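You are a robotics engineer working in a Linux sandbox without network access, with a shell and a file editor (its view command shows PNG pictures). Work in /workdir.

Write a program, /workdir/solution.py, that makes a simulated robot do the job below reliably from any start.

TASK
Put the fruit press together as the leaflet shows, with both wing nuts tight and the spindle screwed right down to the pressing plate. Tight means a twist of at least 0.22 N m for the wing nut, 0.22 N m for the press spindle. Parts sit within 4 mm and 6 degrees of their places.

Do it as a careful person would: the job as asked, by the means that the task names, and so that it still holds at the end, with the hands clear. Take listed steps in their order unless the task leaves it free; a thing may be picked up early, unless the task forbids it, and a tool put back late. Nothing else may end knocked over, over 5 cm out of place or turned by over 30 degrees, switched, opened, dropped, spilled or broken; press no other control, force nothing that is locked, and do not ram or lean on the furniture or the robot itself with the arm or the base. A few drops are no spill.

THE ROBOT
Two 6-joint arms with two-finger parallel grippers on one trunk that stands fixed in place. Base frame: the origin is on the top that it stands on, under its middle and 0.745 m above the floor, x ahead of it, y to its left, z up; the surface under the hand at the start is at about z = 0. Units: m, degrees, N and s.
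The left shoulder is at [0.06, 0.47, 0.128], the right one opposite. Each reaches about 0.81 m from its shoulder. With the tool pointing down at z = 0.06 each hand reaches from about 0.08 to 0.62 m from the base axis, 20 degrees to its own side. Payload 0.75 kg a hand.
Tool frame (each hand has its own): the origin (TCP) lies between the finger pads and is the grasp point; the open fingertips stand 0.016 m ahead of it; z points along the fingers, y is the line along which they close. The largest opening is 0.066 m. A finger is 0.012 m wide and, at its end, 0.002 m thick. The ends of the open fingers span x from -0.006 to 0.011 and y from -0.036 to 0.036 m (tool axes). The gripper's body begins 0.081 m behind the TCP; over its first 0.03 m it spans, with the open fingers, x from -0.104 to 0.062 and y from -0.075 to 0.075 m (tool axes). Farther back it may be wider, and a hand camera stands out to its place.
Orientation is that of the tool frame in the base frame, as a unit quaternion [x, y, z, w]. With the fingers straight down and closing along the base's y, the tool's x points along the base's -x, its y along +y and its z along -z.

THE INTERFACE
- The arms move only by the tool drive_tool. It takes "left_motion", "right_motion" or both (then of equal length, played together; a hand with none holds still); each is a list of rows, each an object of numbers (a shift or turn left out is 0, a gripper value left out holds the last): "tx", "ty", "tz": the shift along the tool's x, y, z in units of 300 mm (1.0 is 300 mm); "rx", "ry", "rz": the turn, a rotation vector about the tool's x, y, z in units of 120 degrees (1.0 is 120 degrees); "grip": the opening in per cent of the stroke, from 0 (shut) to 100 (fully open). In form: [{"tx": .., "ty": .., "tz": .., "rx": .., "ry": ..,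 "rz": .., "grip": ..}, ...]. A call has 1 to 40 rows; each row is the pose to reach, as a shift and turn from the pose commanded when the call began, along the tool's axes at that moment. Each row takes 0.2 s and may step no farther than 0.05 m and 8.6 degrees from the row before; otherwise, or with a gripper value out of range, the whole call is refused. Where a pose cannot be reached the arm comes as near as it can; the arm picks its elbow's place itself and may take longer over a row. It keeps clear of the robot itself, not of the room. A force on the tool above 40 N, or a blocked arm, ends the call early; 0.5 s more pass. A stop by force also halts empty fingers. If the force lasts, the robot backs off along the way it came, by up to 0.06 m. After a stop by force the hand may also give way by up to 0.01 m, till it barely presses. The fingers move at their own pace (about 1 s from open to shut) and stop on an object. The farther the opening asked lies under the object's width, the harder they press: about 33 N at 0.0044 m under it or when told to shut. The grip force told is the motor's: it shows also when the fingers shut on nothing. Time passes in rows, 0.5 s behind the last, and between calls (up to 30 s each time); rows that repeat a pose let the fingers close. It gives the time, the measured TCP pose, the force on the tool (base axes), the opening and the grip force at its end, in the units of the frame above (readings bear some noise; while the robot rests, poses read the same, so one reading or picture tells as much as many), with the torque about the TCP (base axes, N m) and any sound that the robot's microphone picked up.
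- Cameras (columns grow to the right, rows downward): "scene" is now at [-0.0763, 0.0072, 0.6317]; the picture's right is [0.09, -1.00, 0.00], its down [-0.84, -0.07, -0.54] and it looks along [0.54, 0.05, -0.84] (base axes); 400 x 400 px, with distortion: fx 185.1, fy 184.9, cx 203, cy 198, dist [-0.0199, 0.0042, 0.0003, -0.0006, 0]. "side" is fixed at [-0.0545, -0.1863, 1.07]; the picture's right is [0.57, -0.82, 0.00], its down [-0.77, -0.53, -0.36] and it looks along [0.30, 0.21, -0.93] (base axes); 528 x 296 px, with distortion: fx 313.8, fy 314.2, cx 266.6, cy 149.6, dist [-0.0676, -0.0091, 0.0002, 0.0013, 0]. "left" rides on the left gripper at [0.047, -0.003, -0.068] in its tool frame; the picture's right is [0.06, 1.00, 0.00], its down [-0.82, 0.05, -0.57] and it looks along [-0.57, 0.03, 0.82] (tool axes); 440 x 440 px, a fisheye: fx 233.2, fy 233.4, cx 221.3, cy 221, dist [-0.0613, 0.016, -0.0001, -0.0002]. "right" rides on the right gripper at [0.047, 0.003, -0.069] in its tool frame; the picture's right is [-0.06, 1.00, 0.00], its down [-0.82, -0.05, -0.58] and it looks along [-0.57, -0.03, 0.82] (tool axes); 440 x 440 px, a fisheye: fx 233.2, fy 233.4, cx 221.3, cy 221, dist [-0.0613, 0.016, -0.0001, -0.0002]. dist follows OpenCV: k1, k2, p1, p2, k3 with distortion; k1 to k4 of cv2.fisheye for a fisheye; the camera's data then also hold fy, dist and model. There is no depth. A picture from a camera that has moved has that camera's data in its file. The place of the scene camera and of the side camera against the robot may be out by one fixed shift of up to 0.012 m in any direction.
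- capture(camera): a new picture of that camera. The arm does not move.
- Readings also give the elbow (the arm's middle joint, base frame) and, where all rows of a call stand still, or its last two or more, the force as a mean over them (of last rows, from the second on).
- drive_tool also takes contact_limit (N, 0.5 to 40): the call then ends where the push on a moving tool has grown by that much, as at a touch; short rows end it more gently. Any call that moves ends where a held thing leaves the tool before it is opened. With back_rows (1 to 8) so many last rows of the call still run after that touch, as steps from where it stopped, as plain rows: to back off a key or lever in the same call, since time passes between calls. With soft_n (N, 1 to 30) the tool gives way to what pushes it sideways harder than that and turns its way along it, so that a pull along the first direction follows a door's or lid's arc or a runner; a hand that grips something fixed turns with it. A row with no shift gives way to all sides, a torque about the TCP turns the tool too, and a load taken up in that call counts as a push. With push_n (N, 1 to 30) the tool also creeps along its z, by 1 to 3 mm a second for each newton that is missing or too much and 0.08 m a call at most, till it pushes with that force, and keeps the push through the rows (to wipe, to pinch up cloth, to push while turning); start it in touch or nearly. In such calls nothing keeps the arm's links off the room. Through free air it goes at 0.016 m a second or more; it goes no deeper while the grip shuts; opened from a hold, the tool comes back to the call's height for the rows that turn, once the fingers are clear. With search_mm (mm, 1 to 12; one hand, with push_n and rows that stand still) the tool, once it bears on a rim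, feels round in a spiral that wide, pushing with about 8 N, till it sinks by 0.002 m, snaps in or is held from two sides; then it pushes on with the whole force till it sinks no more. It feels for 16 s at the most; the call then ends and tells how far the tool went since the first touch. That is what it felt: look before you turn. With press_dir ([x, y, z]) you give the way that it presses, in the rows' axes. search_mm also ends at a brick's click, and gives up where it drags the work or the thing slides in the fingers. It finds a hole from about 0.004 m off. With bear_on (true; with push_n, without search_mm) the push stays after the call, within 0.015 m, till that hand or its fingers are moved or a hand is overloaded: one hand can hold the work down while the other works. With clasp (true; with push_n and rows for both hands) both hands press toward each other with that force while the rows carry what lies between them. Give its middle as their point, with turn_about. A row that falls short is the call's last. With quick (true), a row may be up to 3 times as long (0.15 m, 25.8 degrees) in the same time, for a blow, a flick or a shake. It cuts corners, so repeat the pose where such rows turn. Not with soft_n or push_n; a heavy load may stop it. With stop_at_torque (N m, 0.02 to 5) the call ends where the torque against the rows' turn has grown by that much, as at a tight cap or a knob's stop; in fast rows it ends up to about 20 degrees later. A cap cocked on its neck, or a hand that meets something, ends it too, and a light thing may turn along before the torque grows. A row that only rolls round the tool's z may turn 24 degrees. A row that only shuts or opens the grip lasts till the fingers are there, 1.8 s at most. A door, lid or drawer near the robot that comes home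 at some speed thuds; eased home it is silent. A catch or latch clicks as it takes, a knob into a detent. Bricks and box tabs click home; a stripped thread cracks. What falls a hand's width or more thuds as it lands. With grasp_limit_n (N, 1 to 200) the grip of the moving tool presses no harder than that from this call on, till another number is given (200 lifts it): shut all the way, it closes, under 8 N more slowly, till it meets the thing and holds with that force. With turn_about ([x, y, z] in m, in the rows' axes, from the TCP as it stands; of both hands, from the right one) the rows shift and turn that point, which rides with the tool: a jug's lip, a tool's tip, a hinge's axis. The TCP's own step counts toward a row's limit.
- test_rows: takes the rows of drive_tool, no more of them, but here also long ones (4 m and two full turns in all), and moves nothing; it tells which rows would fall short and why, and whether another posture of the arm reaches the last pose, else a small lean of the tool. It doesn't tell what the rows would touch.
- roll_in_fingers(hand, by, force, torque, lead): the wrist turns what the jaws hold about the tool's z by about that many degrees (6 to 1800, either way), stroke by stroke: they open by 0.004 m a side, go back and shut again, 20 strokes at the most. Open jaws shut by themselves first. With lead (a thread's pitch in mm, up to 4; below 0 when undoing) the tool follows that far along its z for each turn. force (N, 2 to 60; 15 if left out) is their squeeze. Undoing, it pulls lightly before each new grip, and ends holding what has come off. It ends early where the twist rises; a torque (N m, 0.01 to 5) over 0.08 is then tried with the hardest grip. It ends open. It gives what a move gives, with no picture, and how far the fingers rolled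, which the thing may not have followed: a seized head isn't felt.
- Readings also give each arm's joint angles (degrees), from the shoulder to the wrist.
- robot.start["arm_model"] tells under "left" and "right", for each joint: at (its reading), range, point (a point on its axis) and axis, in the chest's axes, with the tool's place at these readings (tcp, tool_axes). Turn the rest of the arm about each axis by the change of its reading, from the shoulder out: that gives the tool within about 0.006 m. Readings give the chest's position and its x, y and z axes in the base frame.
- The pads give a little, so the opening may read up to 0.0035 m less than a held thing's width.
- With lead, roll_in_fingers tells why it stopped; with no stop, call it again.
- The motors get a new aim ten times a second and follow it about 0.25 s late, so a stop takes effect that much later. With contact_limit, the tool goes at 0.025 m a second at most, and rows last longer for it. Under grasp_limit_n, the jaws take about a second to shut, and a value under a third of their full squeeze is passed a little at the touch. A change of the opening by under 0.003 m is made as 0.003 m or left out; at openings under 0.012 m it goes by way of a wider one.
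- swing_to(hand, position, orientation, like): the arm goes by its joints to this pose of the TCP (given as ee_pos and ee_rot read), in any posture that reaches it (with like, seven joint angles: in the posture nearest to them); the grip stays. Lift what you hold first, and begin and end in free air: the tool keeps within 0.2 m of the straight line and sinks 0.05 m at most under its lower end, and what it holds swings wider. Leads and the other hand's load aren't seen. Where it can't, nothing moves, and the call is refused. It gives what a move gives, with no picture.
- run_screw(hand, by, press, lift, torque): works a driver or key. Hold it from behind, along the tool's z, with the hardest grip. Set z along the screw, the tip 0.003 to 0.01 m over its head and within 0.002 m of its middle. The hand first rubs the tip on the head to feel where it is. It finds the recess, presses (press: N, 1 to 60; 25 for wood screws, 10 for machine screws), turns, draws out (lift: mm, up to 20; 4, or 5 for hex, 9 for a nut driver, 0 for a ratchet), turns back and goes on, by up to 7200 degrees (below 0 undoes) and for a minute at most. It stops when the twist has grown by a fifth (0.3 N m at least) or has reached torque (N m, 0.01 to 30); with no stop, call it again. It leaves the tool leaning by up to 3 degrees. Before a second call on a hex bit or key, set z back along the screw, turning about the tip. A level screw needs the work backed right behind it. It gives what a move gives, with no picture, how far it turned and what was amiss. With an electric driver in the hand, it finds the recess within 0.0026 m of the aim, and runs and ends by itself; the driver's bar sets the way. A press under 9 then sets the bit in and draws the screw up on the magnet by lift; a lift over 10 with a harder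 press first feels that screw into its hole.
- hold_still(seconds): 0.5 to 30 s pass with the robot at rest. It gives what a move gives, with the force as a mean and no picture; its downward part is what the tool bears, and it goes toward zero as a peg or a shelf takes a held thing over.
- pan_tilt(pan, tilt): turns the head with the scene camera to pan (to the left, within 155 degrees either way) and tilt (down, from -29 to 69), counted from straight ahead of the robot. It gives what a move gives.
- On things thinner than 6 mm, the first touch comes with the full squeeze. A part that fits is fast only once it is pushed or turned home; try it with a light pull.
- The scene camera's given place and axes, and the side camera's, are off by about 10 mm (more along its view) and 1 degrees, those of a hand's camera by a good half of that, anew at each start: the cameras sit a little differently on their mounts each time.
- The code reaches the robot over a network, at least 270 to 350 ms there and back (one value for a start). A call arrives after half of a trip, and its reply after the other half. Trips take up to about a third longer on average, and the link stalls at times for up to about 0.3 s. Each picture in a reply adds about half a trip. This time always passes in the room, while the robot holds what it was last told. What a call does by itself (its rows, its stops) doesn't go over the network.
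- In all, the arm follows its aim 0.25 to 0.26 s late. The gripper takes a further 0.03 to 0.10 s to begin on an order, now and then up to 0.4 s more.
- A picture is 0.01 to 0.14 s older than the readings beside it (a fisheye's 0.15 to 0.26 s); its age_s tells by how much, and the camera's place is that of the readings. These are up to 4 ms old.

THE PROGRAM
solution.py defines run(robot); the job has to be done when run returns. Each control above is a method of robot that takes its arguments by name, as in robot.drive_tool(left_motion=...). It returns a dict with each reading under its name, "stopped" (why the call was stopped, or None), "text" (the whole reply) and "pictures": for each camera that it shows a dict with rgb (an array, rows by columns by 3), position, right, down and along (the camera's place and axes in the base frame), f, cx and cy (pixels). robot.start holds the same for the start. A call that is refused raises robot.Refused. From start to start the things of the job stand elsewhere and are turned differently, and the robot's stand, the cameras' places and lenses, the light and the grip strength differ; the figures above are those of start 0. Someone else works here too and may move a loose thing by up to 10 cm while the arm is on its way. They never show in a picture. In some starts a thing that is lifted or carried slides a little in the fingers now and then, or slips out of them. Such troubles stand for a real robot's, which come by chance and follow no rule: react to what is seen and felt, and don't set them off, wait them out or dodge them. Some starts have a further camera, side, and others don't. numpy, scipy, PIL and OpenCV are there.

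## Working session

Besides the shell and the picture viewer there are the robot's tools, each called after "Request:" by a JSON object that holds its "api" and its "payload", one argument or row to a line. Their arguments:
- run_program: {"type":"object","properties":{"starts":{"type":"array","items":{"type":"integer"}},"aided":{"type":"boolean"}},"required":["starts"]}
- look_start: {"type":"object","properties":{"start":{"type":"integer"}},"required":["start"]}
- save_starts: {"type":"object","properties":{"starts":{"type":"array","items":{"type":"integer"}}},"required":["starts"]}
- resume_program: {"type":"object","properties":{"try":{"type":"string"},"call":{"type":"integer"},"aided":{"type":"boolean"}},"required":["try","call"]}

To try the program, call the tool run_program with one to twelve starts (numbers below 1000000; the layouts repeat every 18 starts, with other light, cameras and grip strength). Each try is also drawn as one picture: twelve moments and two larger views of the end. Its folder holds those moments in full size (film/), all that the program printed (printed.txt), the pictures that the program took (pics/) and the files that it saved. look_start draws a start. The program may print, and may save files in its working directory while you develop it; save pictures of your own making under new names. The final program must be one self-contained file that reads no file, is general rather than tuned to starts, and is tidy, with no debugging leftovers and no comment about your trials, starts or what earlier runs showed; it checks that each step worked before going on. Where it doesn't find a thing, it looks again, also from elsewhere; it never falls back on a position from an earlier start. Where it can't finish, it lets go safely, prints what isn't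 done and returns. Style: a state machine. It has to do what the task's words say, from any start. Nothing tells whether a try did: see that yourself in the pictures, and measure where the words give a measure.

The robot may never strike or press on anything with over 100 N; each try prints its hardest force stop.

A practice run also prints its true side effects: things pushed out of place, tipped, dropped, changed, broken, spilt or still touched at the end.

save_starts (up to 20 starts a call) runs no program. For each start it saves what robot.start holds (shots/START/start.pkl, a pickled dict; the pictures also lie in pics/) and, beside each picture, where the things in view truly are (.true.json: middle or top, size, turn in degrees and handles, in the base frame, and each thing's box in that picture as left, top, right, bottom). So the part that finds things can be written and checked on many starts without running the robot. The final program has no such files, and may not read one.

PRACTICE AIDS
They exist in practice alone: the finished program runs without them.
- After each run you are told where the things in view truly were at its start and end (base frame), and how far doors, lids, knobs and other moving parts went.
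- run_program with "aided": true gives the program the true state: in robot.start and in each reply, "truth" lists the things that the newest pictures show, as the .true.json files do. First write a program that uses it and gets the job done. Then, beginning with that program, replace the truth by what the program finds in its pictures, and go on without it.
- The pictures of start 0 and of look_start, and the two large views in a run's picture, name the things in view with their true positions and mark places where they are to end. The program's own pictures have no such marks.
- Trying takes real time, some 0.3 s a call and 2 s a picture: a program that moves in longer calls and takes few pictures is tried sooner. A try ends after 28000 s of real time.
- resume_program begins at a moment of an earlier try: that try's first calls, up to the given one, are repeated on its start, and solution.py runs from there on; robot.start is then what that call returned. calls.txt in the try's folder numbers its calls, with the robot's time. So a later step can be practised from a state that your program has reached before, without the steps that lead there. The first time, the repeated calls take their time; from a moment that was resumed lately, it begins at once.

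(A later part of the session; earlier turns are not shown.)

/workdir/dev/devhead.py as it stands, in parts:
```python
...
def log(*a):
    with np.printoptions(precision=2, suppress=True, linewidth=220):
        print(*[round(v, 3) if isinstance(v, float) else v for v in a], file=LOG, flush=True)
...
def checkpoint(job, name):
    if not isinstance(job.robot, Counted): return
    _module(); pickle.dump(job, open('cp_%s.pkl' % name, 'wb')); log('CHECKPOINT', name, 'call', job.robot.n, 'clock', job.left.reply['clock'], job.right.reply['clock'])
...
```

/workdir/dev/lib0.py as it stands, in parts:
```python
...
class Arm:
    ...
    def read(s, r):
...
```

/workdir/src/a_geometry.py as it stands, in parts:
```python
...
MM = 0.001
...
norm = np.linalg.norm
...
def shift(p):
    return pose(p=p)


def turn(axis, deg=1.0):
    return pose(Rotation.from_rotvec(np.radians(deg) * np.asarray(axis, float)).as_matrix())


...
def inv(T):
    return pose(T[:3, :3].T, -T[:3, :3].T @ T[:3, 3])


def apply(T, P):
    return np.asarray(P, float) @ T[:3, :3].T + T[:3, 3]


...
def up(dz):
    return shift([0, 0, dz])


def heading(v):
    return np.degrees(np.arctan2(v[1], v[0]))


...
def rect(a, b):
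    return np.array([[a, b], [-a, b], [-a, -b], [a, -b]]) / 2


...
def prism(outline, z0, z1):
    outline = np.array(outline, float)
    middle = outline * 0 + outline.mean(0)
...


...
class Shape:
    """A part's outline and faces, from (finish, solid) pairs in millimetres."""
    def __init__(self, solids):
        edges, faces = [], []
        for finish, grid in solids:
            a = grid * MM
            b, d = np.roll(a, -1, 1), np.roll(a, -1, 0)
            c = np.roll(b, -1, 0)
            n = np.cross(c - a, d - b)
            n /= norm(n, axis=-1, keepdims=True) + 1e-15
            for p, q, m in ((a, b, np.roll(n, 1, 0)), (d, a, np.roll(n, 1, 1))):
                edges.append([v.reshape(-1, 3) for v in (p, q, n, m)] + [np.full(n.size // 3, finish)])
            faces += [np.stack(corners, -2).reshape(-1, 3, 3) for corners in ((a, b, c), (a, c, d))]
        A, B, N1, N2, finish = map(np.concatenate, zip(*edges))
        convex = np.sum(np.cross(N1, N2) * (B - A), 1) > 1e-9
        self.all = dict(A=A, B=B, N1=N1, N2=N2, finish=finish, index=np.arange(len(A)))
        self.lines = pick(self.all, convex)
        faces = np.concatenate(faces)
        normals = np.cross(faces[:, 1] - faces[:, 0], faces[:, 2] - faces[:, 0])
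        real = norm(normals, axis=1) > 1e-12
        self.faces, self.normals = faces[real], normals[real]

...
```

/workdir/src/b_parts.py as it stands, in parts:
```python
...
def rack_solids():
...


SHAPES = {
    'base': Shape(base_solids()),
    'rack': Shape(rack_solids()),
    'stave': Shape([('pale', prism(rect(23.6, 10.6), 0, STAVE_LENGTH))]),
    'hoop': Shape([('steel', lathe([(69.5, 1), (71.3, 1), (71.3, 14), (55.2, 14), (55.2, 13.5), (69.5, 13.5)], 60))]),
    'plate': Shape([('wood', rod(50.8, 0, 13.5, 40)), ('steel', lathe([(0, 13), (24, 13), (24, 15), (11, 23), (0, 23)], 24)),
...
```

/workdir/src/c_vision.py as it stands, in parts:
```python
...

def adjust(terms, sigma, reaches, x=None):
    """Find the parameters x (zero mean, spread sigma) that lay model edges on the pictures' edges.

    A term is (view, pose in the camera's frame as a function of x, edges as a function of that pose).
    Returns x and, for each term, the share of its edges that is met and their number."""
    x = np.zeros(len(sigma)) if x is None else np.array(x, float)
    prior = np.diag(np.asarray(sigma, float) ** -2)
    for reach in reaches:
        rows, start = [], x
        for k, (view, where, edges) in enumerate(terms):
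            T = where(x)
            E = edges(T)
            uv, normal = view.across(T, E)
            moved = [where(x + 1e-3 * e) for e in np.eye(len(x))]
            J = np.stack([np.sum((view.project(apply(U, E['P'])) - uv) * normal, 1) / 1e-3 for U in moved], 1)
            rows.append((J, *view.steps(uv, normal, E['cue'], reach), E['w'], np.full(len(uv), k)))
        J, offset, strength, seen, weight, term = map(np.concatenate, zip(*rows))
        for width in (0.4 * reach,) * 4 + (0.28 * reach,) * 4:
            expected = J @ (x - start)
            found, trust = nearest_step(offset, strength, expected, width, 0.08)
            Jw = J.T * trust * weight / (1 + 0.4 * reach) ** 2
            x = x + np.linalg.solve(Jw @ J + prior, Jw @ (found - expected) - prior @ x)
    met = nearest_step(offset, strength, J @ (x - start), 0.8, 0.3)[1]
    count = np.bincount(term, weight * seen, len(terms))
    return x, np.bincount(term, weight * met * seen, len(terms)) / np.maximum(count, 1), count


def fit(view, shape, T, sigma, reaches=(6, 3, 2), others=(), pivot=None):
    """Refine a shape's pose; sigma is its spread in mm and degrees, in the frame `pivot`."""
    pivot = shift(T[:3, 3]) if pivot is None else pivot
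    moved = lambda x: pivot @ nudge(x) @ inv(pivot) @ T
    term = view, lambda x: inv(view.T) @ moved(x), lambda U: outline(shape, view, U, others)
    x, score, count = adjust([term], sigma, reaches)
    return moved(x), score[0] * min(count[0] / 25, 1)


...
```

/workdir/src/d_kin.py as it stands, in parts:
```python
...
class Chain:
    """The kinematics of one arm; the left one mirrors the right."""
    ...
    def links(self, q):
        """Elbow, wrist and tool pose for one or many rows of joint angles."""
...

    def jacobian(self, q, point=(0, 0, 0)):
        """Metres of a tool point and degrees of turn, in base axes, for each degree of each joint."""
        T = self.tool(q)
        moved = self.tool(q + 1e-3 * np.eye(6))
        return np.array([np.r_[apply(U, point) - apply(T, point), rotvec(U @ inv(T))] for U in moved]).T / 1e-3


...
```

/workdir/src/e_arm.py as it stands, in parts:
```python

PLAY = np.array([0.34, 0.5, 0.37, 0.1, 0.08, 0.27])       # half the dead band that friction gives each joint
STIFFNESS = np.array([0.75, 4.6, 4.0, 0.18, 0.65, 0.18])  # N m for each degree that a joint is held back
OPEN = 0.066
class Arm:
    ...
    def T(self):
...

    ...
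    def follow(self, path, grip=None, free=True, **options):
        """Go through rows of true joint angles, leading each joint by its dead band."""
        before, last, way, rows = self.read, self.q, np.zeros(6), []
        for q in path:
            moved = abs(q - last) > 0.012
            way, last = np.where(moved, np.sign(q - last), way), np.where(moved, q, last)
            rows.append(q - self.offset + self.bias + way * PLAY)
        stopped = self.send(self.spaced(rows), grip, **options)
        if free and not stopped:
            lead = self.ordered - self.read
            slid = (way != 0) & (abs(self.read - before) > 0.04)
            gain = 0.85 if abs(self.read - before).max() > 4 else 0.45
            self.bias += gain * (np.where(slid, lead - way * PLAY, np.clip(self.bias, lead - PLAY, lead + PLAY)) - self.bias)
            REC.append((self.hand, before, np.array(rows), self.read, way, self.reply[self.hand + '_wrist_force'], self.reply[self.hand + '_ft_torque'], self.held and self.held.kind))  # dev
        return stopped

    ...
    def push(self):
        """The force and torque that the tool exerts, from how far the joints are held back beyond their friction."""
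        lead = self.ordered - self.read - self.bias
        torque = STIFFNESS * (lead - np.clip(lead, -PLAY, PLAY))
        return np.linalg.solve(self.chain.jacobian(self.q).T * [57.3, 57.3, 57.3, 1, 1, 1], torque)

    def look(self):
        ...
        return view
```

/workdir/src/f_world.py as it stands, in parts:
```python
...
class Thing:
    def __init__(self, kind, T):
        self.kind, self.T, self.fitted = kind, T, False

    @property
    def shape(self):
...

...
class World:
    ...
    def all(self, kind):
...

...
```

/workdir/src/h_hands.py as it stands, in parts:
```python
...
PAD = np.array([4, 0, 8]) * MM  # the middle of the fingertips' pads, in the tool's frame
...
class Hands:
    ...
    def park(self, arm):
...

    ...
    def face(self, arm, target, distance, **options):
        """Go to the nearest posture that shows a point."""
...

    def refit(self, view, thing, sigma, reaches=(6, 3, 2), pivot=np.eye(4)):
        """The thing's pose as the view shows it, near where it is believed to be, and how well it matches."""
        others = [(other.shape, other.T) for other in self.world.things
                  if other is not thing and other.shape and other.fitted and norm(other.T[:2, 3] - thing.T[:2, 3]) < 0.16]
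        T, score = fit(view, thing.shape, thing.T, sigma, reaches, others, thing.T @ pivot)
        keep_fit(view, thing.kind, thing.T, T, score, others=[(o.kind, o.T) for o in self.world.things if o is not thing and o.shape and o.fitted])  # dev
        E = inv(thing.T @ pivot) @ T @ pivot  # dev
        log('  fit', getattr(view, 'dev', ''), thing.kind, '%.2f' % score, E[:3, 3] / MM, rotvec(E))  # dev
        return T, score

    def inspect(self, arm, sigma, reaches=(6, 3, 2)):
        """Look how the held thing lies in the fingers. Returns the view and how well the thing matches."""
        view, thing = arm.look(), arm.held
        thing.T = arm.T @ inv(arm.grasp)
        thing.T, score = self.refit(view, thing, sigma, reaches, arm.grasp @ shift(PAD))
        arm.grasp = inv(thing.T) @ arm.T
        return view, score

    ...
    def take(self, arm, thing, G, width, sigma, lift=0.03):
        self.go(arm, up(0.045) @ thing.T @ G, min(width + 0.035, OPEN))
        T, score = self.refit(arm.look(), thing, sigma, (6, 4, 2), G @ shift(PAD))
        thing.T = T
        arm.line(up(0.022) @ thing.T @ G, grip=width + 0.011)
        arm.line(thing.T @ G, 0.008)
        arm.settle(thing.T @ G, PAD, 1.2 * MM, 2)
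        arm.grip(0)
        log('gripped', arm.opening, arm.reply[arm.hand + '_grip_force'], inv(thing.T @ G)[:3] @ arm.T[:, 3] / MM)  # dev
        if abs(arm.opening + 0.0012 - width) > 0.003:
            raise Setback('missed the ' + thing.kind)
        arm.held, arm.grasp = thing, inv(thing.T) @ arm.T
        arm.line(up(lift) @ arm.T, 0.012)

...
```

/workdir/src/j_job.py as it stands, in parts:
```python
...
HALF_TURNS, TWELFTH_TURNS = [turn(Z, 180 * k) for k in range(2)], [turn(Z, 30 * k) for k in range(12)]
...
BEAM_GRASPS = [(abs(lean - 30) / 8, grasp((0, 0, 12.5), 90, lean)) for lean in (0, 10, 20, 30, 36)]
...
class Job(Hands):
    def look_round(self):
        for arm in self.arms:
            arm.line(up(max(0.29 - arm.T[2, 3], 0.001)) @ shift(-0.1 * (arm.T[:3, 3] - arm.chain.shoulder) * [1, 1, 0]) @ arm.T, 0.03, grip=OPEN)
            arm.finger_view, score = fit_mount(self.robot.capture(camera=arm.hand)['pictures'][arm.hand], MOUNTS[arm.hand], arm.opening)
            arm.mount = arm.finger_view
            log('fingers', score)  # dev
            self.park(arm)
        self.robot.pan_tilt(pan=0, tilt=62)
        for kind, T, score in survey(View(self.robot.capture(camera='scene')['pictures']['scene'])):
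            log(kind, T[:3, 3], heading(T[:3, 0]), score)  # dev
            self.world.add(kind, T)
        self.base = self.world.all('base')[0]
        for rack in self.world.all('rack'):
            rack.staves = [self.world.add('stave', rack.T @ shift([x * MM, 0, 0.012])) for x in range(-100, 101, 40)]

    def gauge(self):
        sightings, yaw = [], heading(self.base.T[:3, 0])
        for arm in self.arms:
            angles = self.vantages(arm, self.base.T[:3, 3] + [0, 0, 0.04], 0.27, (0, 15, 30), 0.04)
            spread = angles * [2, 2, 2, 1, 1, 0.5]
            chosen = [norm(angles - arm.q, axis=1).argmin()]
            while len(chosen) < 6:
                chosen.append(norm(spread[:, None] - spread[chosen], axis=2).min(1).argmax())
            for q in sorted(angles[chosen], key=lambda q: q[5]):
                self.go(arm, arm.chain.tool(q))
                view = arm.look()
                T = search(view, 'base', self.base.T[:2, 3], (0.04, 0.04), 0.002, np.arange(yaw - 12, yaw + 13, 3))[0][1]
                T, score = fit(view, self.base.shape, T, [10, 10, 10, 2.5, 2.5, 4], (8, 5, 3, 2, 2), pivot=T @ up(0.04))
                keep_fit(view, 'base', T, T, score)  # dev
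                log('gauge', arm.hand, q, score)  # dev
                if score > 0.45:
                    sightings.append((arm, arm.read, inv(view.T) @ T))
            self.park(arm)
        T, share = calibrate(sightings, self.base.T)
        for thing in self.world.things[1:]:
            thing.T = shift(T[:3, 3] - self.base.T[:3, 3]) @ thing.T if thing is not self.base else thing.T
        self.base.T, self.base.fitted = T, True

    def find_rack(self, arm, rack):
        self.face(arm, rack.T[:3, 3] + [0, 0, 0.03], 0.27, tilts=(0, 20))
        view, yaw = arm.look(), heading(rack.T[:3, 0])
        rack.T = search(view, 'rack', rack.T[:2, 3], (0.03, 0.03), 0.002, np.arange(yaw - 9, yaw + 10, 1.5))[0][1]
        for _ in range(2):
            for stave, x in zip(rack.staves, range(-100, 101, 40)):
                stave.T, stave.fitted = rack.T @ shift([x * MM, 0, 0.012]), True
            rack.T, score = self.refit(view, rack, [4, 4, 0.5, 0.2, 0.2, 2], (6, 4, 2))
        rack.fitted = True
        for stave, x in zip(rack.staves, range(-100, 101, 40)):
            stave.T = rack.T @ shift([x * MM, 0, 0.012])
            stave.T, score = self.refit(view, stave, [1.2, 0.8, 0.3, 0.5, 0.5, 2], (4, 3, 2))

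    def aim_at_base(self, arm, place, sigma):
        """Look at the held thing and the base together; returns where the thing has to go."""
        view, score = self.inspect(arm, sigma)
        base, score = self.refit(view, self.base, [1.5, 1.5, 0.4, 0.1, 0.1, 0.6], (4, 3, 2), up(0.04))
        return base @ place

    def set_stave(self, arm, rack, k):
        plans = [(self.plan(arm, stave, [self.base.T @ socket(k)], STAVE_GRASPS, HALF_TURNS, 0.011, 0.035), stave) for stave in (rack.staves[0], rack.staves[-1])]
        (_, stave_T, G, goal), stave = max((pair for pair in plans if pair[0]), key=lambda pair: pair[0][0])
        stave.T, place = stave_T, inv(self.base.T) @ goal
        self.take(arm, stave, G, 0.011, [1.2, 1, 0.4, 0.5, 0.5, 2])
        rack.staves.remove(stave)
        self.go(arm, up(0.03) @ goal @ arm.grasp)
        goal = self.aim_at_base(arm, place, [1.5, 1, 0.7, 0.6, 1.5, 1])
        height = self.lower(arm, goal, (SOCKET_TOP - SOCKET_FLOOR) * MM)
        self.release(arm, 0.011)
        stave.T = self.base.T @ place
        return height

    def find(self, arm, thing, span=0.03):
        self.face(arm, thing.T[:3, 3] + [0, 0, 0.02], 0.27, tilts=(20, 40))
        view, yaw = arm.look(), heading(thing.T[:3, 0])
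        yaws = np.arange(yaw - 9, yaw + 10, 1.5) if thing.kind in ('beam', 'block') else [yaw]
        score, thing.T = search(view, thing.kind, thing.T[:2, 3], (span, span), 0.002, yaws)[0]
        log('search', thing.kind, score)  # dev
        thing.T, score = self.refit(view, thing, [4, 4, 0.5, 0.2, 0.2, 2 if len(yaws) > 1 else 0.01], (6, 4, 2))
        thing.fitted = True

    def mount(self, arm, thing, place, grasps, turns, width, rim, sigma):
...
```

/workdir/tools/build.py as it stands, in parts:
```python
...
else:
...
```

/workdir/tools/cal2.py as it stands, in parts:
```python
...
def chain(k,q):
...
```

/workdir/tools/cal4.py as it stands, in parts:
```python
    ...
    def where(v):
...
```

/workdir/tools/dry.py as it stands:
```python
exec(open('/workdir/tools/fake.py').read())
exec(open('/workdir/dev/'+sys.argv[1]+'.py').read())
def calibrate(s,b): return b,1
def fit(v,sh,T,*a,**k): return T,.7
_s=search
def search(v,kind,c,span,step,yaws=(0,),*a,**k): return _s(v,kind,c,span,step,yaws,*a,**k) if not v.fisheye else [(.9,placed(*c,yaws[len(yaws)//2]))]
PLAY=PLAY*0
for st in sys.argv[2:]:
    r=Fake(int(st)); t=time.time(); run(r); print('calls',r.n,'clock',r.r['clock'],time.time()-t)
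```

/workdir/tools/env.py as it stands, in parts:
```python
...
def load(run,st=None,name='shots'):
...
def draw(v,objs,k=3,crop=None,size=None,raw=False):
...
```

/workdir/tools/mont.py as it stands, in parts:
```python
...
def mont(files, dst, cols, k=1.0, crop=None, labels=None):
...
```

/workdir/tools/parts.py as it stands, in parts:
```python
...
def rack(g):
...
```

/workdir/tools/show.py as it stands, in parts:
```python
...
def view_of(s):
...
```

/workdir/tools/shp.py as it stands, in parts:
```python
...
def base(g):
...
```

View /workdir/v/a.png

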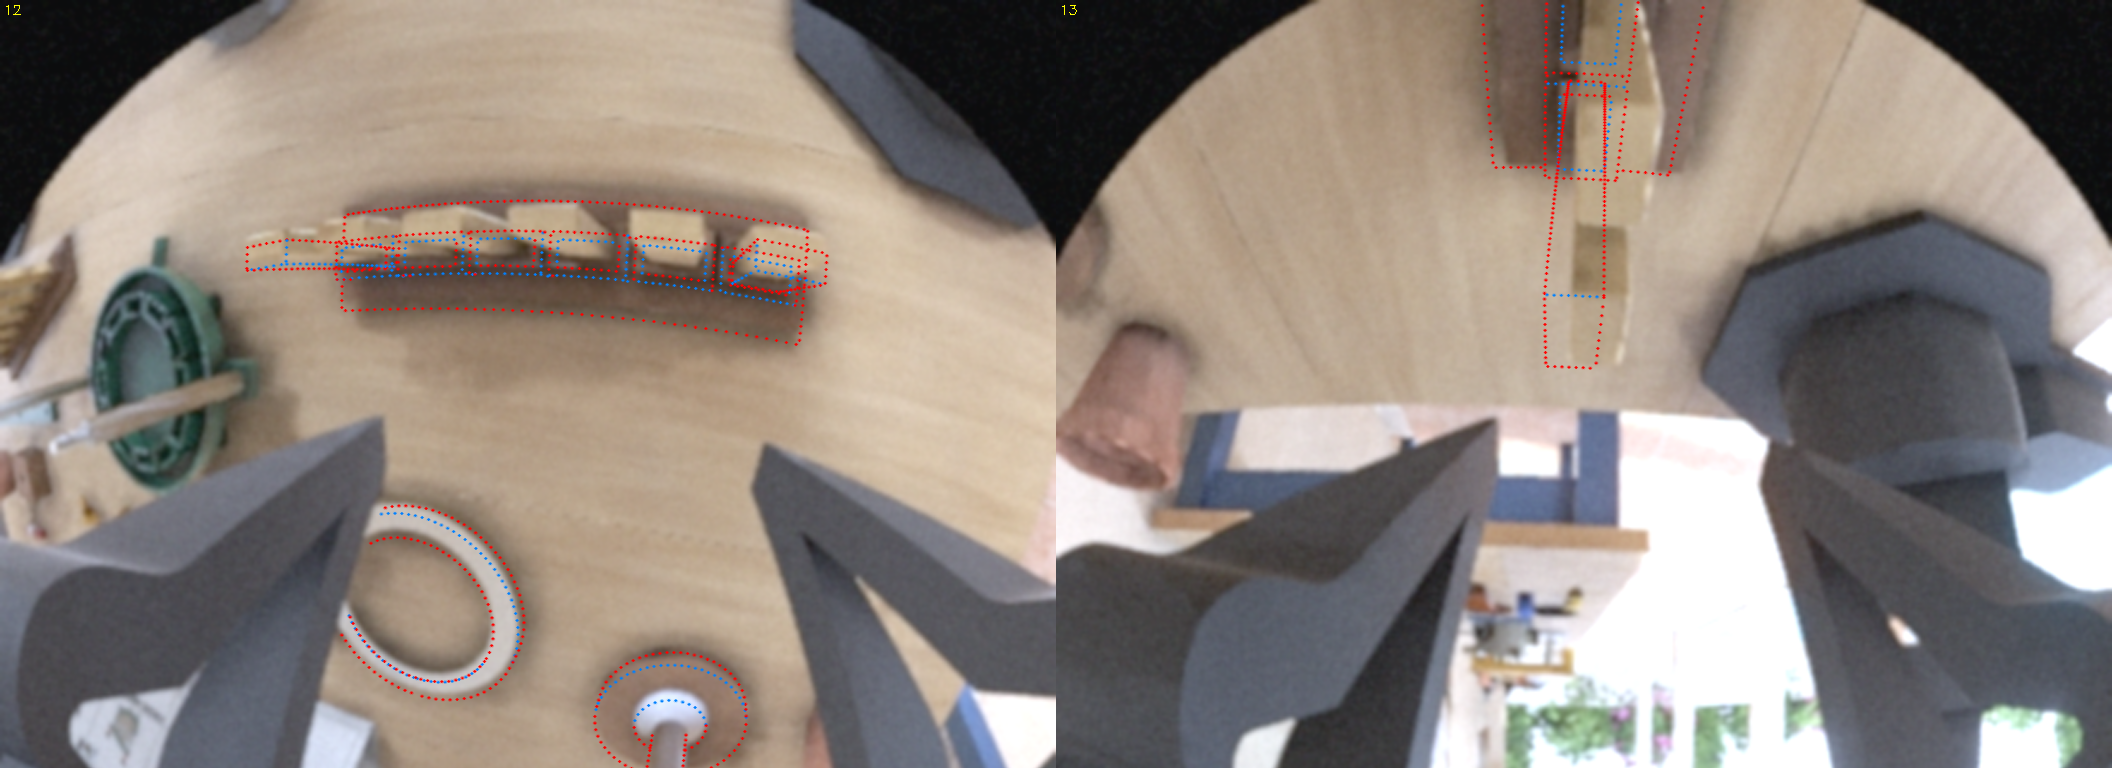

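```bash
cd /workdir
cd tools; cat > t6.py <<'E'
from env import *
R=[r for a in sys.argv[1:] for r in load(*map(int,a.split(',')),'rec')]
def lever(C,q):
    P=lambda q:(lambda e,w,T:np.stack([e[...,2],w[...,2],T[...,2,3]-w[...,2],T[...,2,0]],-1))(*C.links(q))
    return (P(q+1e-3*np.eye(6))-P(q))/1e-3*57.3
rows=[(h,lever(Chain(h),r1),o[-1]-r1,way,abs(r1-r0),held,len(o)) for h,r0,o,r1,way,F,M,held in R]
for j in range(6):
    sel=[r for r in rows if r[3][j]!=0 and r[4][j]>.15 and r[5] in(None,'stave')]
    L=np.array([r[1][j] for r in sel]); y=np.array([r[2][j] for r in sel]); w=np.array([r[3][j] for r in sel]); left=np.array([r[0]=='left' for r in sel])
    cols={0:[],1:[0,1,2],2:[1,2],3:[2,3],4:[2,3],5:[3]}[j]; g=L[:,cols]; main=L[:,cols[0] if j!=1 else 1] if cols else 0*y
    A=np.c_[g,w,w*abs(main)]; k=np.ones(len(y),bool)
    for _ in range(3): c=np.linalg.lstsq(A[k],y[k],rcond=None)[0]; e=y-A@c; k=abs(e)<3*e[k].std()
    print(j+1,len(y),c,'sd %.3f'%e[k].std(),'out',(~k).sum(),'L/R %.2f %.2f'%(e[k&left].mean(),e[k&~left].mean()))
E
python3 t6.py 9,0; python3 t6.py 9,4 2>/dev/null;  python3 t6.py 8,2 2>&1 | tail -6; python3 t6.py 8,0 2>&1 | tail -6
```

```text
1 85 [0.35 0.  ] sd 0.128 out 2 L/R 0.01 -0.01
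2 132 [0.73 2.17 0.96 0.13 1.11] sd 0.147 out 3 L/R -0.01 0.01
3 135 [ 1.74  0.07  0.76 -1.11] sd 0.260 out 2 L/R 0.04 -0.04
4 108 [ 3.24 -0.    0.08  0.82] sd 0.129 out 0 L/R 0.00 0.03
5 142 [ 1.95 -0.05  0.09  1.1 ] sd 0.217 out 0 L/R 0.00 -0.03
6 124 [-0.28  0.29  0.36] sd 0.208 out 1 L/R 0.08 -0.03
1 24 [0.25 0.  ] sd 0.147 out 1 L/R -0.02 -0.02
2 28 [0.03 2.2  2.05 0.17 0.68] sd 0.263 out 2 L/R -0.02 0.03
3 30 [  1.78  -0.74   3.64 -10.78] sd 0.812 out 0 L/R 0.06 -0.14
4 23 [ 3.15 -0.01  0.13  0.19] sd 0.125 out 1 L/R 0.00 -0.02
5 30 [ 1.83  0.05  0.08 -0.4 ] sd 0.274 out 0 L/R 0.03 0.11
6 27 [ 0.09  0.32 -0.07] sd 0.247 out 0 L/R 0.02 -0.00
1 4 [0.2 0. ] sd 0.138 out 0 L/R 0.18 -0.12
2 6 [-19.17   9.41   6.94  -6.27  15.35] sd 0.029 out 0 L/R -0.02 0.01
3 6 [  2.16  -7.97 -12.8   45.42] sd 0.232 out 0 L/R 0.07 -0.03
4 2 [0.1  0.38 0.02 0.1 ] sd 0.000 out 0 L/R nan 0.00
5 6 [ 2.43 -0.2   0.16  2.43] sd 0.152 out 0 L/R -0.05 -0.00
6 4 [0.12 0.18 0.12] sd 0.042 out 0 L/R 0.05 -0.03
1 4 [0.5 0. ] sd 0.146 out 0 L/R -0.02 -0.02
2 6 [134.76 -49.12  12.69  39.48 -80.6 ] sd 0.001 out 0 L/R 0.00 -0.00
3 6 [ 2.05 -6.45 -5.34 19.83] sd 0.089 out 0 L/R 0.00 -0.00
4 3 [ 4.11 -0.28  0.03  4.11] sd 0.000 out 0 L/R 0.00 nan
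5 5 [ 2.44 -0.05  0.07  2.44] sd 0.051 out 0 L/R 0.04 -0.05
6 4 [-0.47  0.53 -0.47] sd 0.053 out 0 L/R -0.04 -0.10
```

```bash
cd /workdir; python3 - <<'E'
import re
p='src/e_arm.py'; s=open(p).read()
s=s.replace('''PLAY = np.array([0.34, 0.5, 0.37, 0.1, 0.08, 0.27])       # half the dead band that friction gives each joint
''','')
s=s.replace('''            rows.append(q - self.offset + self.bias + way * PLAY)
''','''            sag, play = self.chain.slack(q)
            rows.append(q - self.offset + self.bias + sag + way * play)
''')
s=s.replace('''            lead = self.ordered - self.read
            slid''','''            lead = self.ordered - self.read - sag
            slid''')
s=s.replace("np.where(slid, lead - way * PLAY, np.clip(self.bias, lead - PLAY, lead + PLAY))","np.where(slid, lead - way * play, np.clip(self.bias, lead - play, lead + play))")
s=s.replace("gain = 0.85 if abs(self.read - before).max() > 4 else 0.45","gain = np.where(slid, 0.5, 0.7)")
s=s.replace('''        lead = self.ordered - self.read - self.bias
        torque = STIFFNESS * (lead - np.clip(lead, -PLAY, PLAY))''','''        sag, play = self.chain.slack(self.q)
        lead = self.ordered - self.read - self.bias - sag
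        torque = STIFFNESS * (lead - np.clip(lead, -play, play))''')
open(p,'w').write(s)
p='src/d_kin.py'; s=open(p).read()
s=s.replace('''    def jacobian(self''','''    def slack(self, q):
        """How far each joint sags under the arm's weight, and half the dead band that its friction gives it."""
        elbow, wrist, T = self.links(q + 1e-3 * np.eye(7, 6))
        heights = np.array([elbow[:, 2], wrist[:, 2], T[:, 2, 3] - wrist[:, 2]])
        upper, fore, hand = np.degrees(heights[:, :6] - heights[:, 6:]) / 1e-3
        sag = [0, 0.73, 0, 0, 0, 0] * upper + [0, 2.17, 1.75, 0, 0, 0] * fore + [0, 0.96, 0, 3.25, 1.92, 0] * hand
        return sag, [0.33, 0.13, 0.43, 0.08, 0.09, 0.29] + [0, 1.11, 0, 0, 0, 0] * abs(fore) + [0, 0, 0, 0.8, 0.8, 0] * abs(hand)

    def jacobian(self''')
open(p,'w').write(s)

p='src/c_vision.py'; s=open(p).read()
s=s.replace('''def adjust(terms, sigma, reaches, x=None):''','''def scout(J, offset, strength, weight, sigma):
    """The parameters that meet the most edges, sought by sampling over their whole spread."""
    rng, bins = np.random.default_rng(0), np.arange(-40, 40.1, 0.5)
    centres, spread = np.zeros((1, len(sigma))), 1.3 * np.asarray(sigma, float)
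    for width, kept in ((1.8, 60), (1.3, 15), (0.9, 1)):
        table = (strength[..., None] * np.exp(-0.5 * ((offset[..., None] - bins) / width) ** 2)).max(1) * weight[:, None]
        x = np.r_[centres, np.repeat(centres, 1800 // len(centres), 0) + spread * rng.normal(size=(1800, len(sigma)))]
        met = table[np.arange(len(J)), np.clip(np.int32(2 * x @ J.T + 80.5), 0, 160)].sum(1) / weight.sum()
        centres, spread = x[np.argsort(0.004 * np.sum((x / sigma) ** 2, 1) - met)[:kept]], spread * 0.35
    return centres[0]


def adjust(terms, sigma, reaches, wide=False):''')
s=s.replace("    x = np.zeros(len(sigma)) if x is None else np.array(x, float)\n","    x = np.zeros(len(sigma))\n")
s=s.replace('''        for width in (0.4 * reach,) * 4''','''        if wide:
            x, wide = scout(J, offset, strength, weight * seen + 1e-9, sigma), False
            continue
        for width in (0.4 * reach,) * 4''')
s=s.replace('''def fit(view, shape, T, sigma, reaches=(6, 3, 2), others=(), pivot=None):''','''def fit(view, shape, T, sigma, reaches=(16, 3, 2), others=(), pivot=None):''')
s=s.replace("x, score, count = adjust([term], sigma, reaches)","x, score, count = adjust([term], sigma, reaches, reaches[0] > 10)")
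open(p,'w').write(s)
E
cd tools; python3 - <<'E'
from show import *
S=load(9,4); im=[]
full=Shape(rack_solids()+[('pale',prism(rect(23.6,10.6),12,107)+[x,0,0]) for x in range(-100,101,40)])
v=view_of(S[12]); T0=S[12]['fits'][0]['T0']; t=time.time()
for sh in (SHAPES['rack'],full):
  for d in ((0,0),(6,0),(-4,5),(8,8),(12,0)):
    T,sc=fit(v,sh,shift([d[0]*MM,d[1]*MM,0])@T0,[6,6,.5,.2,.2,1.5]); print(T[:3,3]*1000,heading(T[:3,0]),sc,time.time()-t)
im.append(draw(v,[(full,T)],2.4,(60,40,400,180)))
for i in (13,15):
    v=view_of(S[i]); f=S[i]['fits'][0]
    for d in ((0,0),(4,0),(-2,3),(8,4)):
        T,sc=fit(v,SHAPES['stave'],shift([d[0]*MM,d[1]*MM,0])@f['T0'],[4,4,.5,.5,.5,2],pivot=f['T0']); print(i,T[:3,3]*1000,heading(T[:3,0]),sc)
    im.append(draw(v,[(SHAPES['stave'],T)],2.4,(150,20,320,200)))
mont(im,'/workdir/v/a.png',3,1,labels=['12','13','15'])
E
```

```text
[228.02 250.89   0.03] 91.31322251883414 0.3850281449537244 0.04400634765625
[242.4  251.23   0.13] 92.2100555671064 0.4307659746705314 0.07184553146362305
[227.99 251.04   0.01] 91.28812091862937 0.3846636926991939 0.10336041450500488
[242.43 251.28   0.12] 92.06790361250978 0.432197766356389 0.1319108009338379
[242.67 251.28   0.16] 92.16467456829267 0.4332071267620796 0.16067957878112793
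[234.81 250.97   0.22] 92.20928122105094 0.5360747704237045 0.21052908897399902
[234.81 250.95   0.24] 92.21776674729801 0.5347754357143707 0.25043630599975586
[234.79 250.97   0.24] 92.21028364416868 0.5343007615975076 0.2920691967010498
[234.81 250.98   0.24] 92.22104666699393 0.53463053521934 0.3308901786804199
[234.83 250.96   0.2 ] 92.2164160077257 0.536642896484145 0.370086669921875
13 [234.19 342.3   11.95] 92.68576508522062 0.3728560059058614
13 [233.74 350.73  12.07] 93.7782653725715 0.4600801516754651
13 [233.76 349.47  11.81] 93.6370590151251 0.41306550859676894
13 [233.76 350.95  12.05] 93.6769019158817 0.4569757552730822
15 [236.94 151.75  12.19] 93.43302677135904 0.5979743425082832
15 [236.95 151.73  12.18] 93.49340099948645 0.6003482403960098
15 [236.9  151.84  12.18] 93.42576302321945 0.604619589246929
15 [237.01 151.87  12.18] 93.27758408066262 0.6000712620099229
```

```bash
cd /workdir/tools; tail -32 ../runs/009_start0/log.txt | cut -c1-200; python3 - <<'E'
from show import *
S=load(9,0); print(len(S))
E
python3 show.py 9 0 1.6 3 0,0,440,300 0 -12 -9 -8 -7 -3 -1
```

```text
gripped 0.024 33.3 [-0.99  0.05  1.38]
  fit 46 plate 0.61 [-0.87  0.4  -0.14] [-0.25  0.69  0.  ]
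  fit 47 plate 0.64 [0.02 0.01 0.  ] [ 0.08  0.11 -0.  ]
  fit 47 base 0.32 [ 0.17  0.2  -0.  ] [ 0.   -0.    0.02]
   settle [-0.33 -0.25  1.05]
  lower aim 96.0 0 [-0.19  0.16 93.93] [5.3, -5.0, 0.5]
  lower aim -3.0 0 [ 0.35 -3.48  3.12] [0.0, 0.9, 7.5]
  lower aim -3.0 0.002 [ 1.48 -4.42  3.03] [3.1, -4.1, 3.8]
  lower aim -3.0 0.004 [ 1.74 -3.23  2.67] [4.3, -3.8, 1.7]
  fit 48 plate 0.67 [-0.04  0.28 -0.48] [ 0.69  1.56 -0.  ]
  fit 49 plate 0.67 [0.32 0.43 3.09] [ 0.54 -0.16  0.  ]
RESULT plate 0.003
CHECKPOINT plate call 304 clock 613.8 528.2
search beam 1.0
  fit 50 beam 0.70 [ 4.19 -7.4   0.06] [0.   0.   0.09]
plan beam 3 merit 16.8 12.0 12.0 lean 30.0 [ 27.58  12.38 123.08  45.36  36.58 -93.32] [ 57.82  28.32  65.4   17.67  61.42 -37.29]
  fit 51 beam 0.71 [-0.43 -1.17 -0.26] [0.01 0.02 0.04]
   settle [ 0.01 -0.92  0.22]
gripped 0.03 33.0 [-0.69  0.01  1.07]
  fit 52 beam 0.58 [ 0.07  0.16 -0.31] [-0.07 -0.25  0.2 ]
  fit 53 beam 0.53 [ 0.12  0.02 -0.14] [-0.04  0.13  0.07]
  fit 53 base 0.01 [-0.19 -0.1  -0.01] [-0.  0.  0.]
   settle [-3.45  0.75  1.06]
   settle [-1.46 -0.36  1.27]
   settle [-1.28 -0.41  1.26]
  lower aim 15.5 0 [-0.37  0.24 20.42] [2.4, 4.8, -0.5]
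  lower aim 15.5 0.002 [ 0.7  -0.75 14.1 ] [-4.0, -5.3, -4.9]
  lower aim -3.0 0 [0.42 0.13 0.59] [0.1, 0.7, 0.0]
  fit 54 beam 0.55 [ 0.07 -0.01 -0.29] [ 0.04  0.75 -0.07]
  fit 55 beam 0.58 [-0.15  0.56  0.92] [-0.11  0.65  0.28]
RESULT beam 0.001
CHECKPOINT beam call 329 clock 613.8 658.7
56
```

View /workdir/v/a.png

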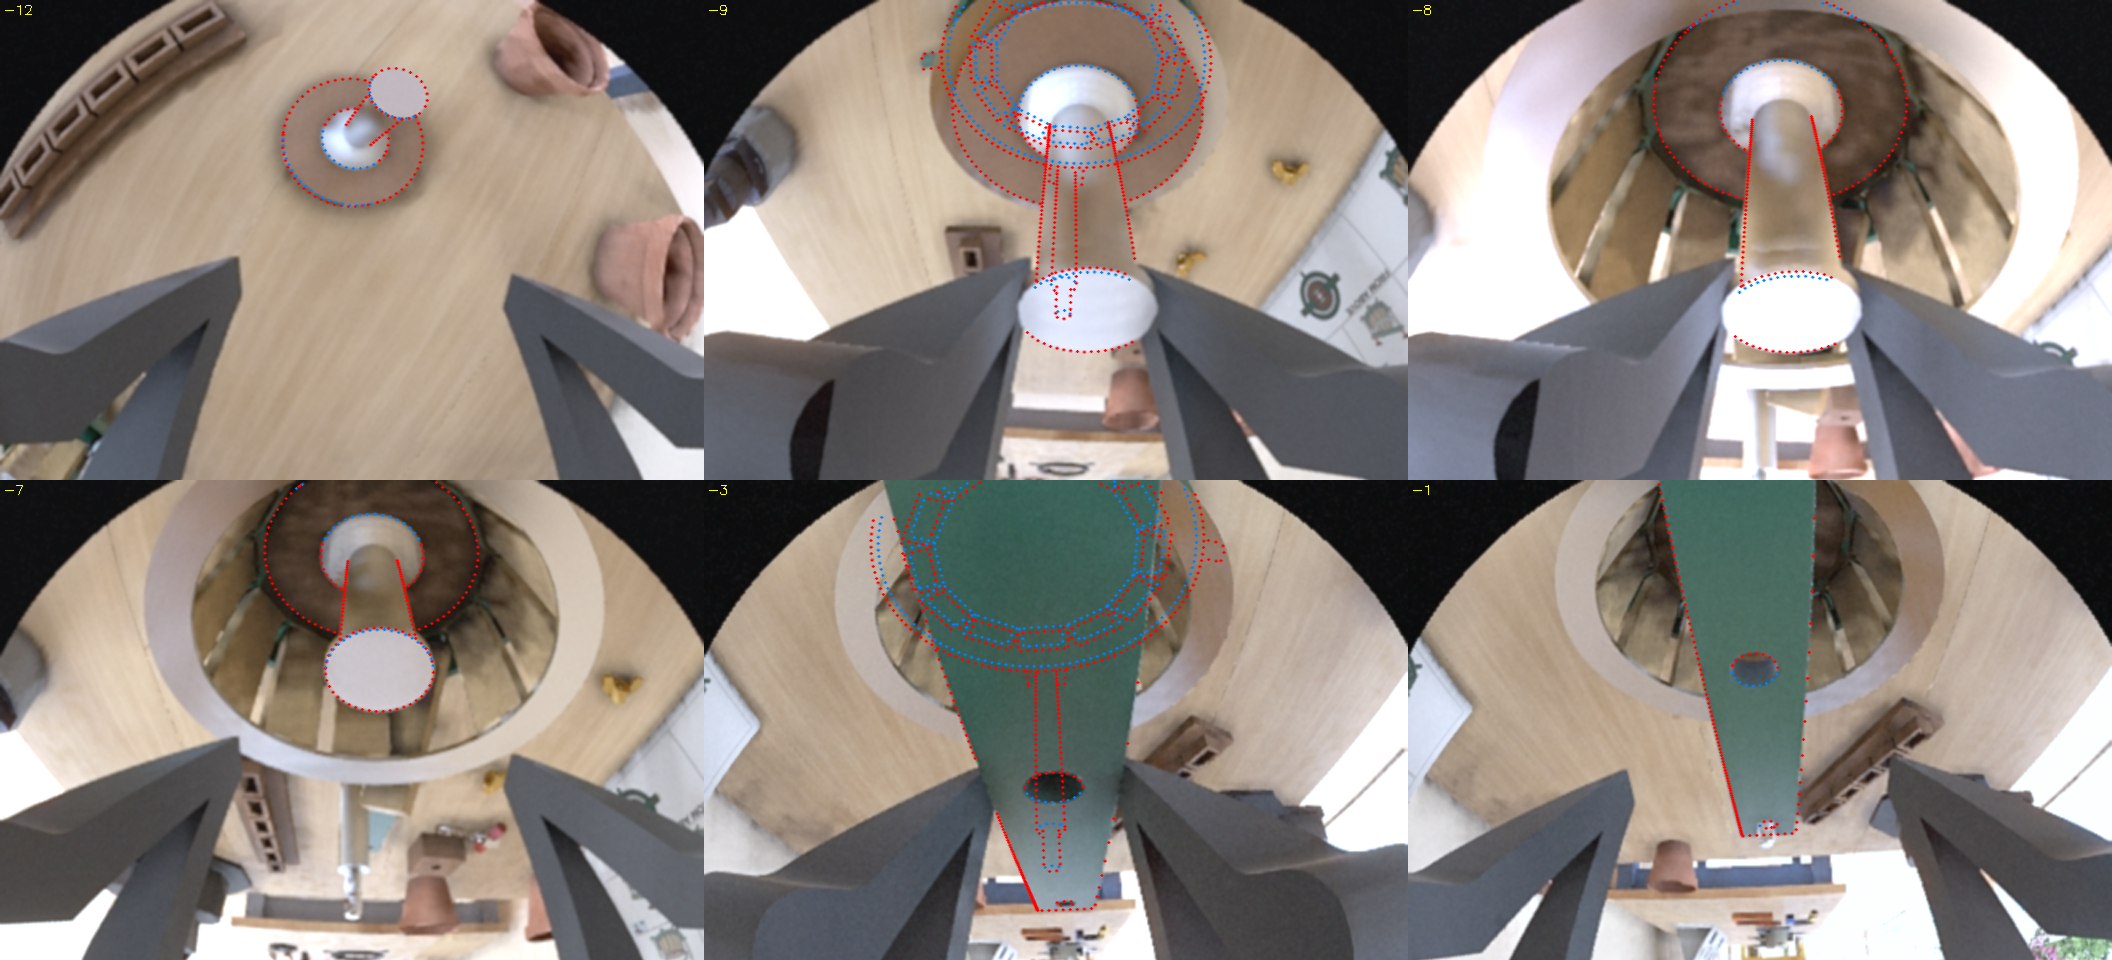

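```bash
cd /workdir; python3 - <<'E'
p='src/a_geometry.py'; s=open(p).read()
s=s.replace("        edges, faces = [], []\n        for finish, grid in solids:","        self.solids, edges, faces = solids, [], []\n        for finish, grid in solids:")
open(p,'w').write(s)
p='src/f_world.py'; s=open(p).read()
s=s.replace('''        self.kind, self.T, self.fitted = kind, T, False
''','''        self.kind, self.T, self.fitted, self.riders = kind, T, False, []

    def move(self, T):
        """Set the thing's pose; what stands on it goes along."""
        for rider in self.riders:
            rider.T = T @ inv(self.T) @ rider.T
        self.T = T

    def laden(self):
        """The thing's shape with all that stands on it."""
        return Shape([(finish, apply(inv(self.T) @ part.T, grid * MM) / MM) for part in [self] + self.riders for finish, grid in part.shape.solids])
''')
open(p,'w').write(s)
p='src/h_hands.py'; s=open(p).read()
s=s.replace('''    def refit(self, view, thing, sigma, reaches=(6, 3, 2), pivot=np.eye(4)):''','''    def refit(self, view, thing, sigma, reaches=(16, 3, 2), pivot=np.eye(4)):''')
s=s.replace('''        others = [(other.shape, other.T) for other in self.world.things
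                  if other is not thing and other.shape and other.fitted and norm(other.T[:2, 3] - thing.T[:2, 3]) < 0.16]
        T, score = fit(view, thing.shape, thing.T, sigma, reaches, others, thing.T @ pivot)''','''        shape, parts = (thing.laden(), [thing] + thing.riders) if thing.kind == 'rack' else (thing.shape, [thing])
        others = [(other.shape, other.T) for other in self.world.things
                  if other not in parts and other.shape and other.fitted and norm(other.T[:2, 3] - thing.T[:2, 3]) < 0.16]
        T, score = fit(view, shape, thing.T, sigma, reaches, others, thing.T @ pivot)''')
s=s.replace("def inspect(self, arm, sigma, reaches=(6, 3, 2)):","def inspect(self, arm, sigma, reaches=(16, 3, 2)):")
s=s.replace("T, score = self.refit(arm.look(), thing, sigma, (6, 4, 2), G @ shift(PAD))","T, score = self.refit(arm.look(), thing, sigma, pivot=G @ shift(PAD))")
open(p,'w').write(s)
p='src/j_job.py'; s=open(p).read()
s=s.replace("rack.staves = [","rack.riders = [").replace("rack.staves","rack.riders")
a=s.index("        rack.T = search(view, 'rack'"); b=s.index("    def aim_at_base")
s=s[:a]+'''        rack.move(search(view, 'rack', rack.T[:2, 3], (0.03, 0.03), 0.002, np.arange(yaw - 9, yaw + 10, 1.5))[0][1])
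        rack.move(self.refit(view, rack, [6, 6, 0.5, 0.2, 0.2, 1.5])[0])
        for thing in [rack] + rack.riders:
            thing.fitted = True

'''+s[b:]
s=s.replace("0.2, 0.2, 2 if len(yaws) > 1 else 0.01], (6, 4, 2))","0.2, 0.2, 2 if len(yaws) > 1 else 0.01])")
s=s.replace("self.take(arm, stave, G, 0.011, [1.2, 1, 0.4, 0.5, 0.5, 2])","self.take(arm, stave, G, 0.011, [3, 3, 0.4, 0.5, 0.5, 2])")
s=s.replace("T, score = fit(view, self.base.shape, T, [10, 10, 10, 2.5, 2.5, 4], (8, 5, 3, 2, 2), pivot=T @ up(0.04))","T, score = fit(view, self.base.shape, T, [10, 10, 10, 2.5, 2.5, 4], (8, 5, 3, 2, 2), pivot=T @ up(0.04))")
open(p,'w').write(s)
E
cat > dev/e7.py <<'E'
def nearest(job, thing):
    return min(job.arms, key=lambda arm: norm(arm.chain.shoulder[:2] - thing.T[:2, 3]))
def run(robot):
    job = Job(robot); job.look_round(); job.gauge(); W = job.world
    for arm in job.arms:
        job.find_rack(arm, max(W.all('rack'), key=lambda r: r.T[1, 3] * arm.chain.shoulder[1]))
        for thing in W.all('nut') + W.all('spindle') + W.all('block'):
            if nearest(job, thing) is arm:
                for d, tilts in ((0.27, (0, 20, 40)), (0.15, (0, 20, 40))):
                    try: job.face(arm, thing.T[:3, 3], d, tilts=tilts, room=0.02); log('VIEW', thing.kind, d, arm.look().dev, thing.T[:3, 3] / MM)
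                    except Setback as e: log('noview', thing.kind, d, e)
        job.park(arm)
    beam = W.all('beam')[0]; arm = nearest(job, beam)
    log('RESULT beam', job.mount(arm, beam, up(0.150) @ turn(Z, 90), BEAM_GRASPS, HALF_TURNS, 0.030, 0.0215, [1.5, 0.7, 0.7, 0.7, 1, 1]))
    job.park(arm); checkpoint(job, 'beam')
E
python3 tools/build.py e7; cd tools; timeout 300 python3 dry.py e7 0 2>&1 | tail -8
```

```text
1203 lines
Traceback (most recent call last):
  File "/workdir/tools/dry.py", line 7, in <module>
    PLAY=PLAY*0
         ^^^^
NameError: name 'PLAY' is not defined
```

```bash
cd /workdir/tools; cat dry.py; sed -i 's/^PLAY=PLAY\*0/Chain.slack=lambda s,q:(np.zeros(6),np.zeros(6))/' dry.py; timeout 300 python3 dry.py e7 0 2>&1 | tail -8
```

```text
exec(open('/workdir/tools/fake.py').read())
exec(open('/workdir/dev/'+sys.argv[1]+'.py').read())
def calibrate(s,b): return b,1
def fit(v,sh,T,*a,**k): return T,.7
_s=search
def search(v,kind,c,span,step,yaws=(0,),*a,**k): return _s(v,kind,c,span,step,yaws,*a,**k) if not v.fisheye else [(.9,placed(*c,yaws[len(yaws)//2]))]
PLAY=PLAY*0
for st in sys.argv[2:]:
    r=Fake(int(st)); t=time.time(); run(r); print('calls',r.n,'clock',r.r['clock'],time.time()-t)
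  fit 23 base 0.70 [0. 0. 0.] [0. 0. 0.]
   settle [ 0. -0.  0.]
  lower aim 15.5 0 [ 0.  -0.  15.5] [0.0, 0.4, 0.6]
  lower aim -3.0 0 [-0. -0. -3.] [0.0, 0.4, 0.6]
  fit 24 beam 0.70 [ 0. -0. -0.] [0. 0. 0.]
  fit 25 beam 0.70 [0. 0. 0.] [0. 0. 0.]
RESULT beam -0.003
calls 49 clock 83.80000000000065 2.1527445316314697
```

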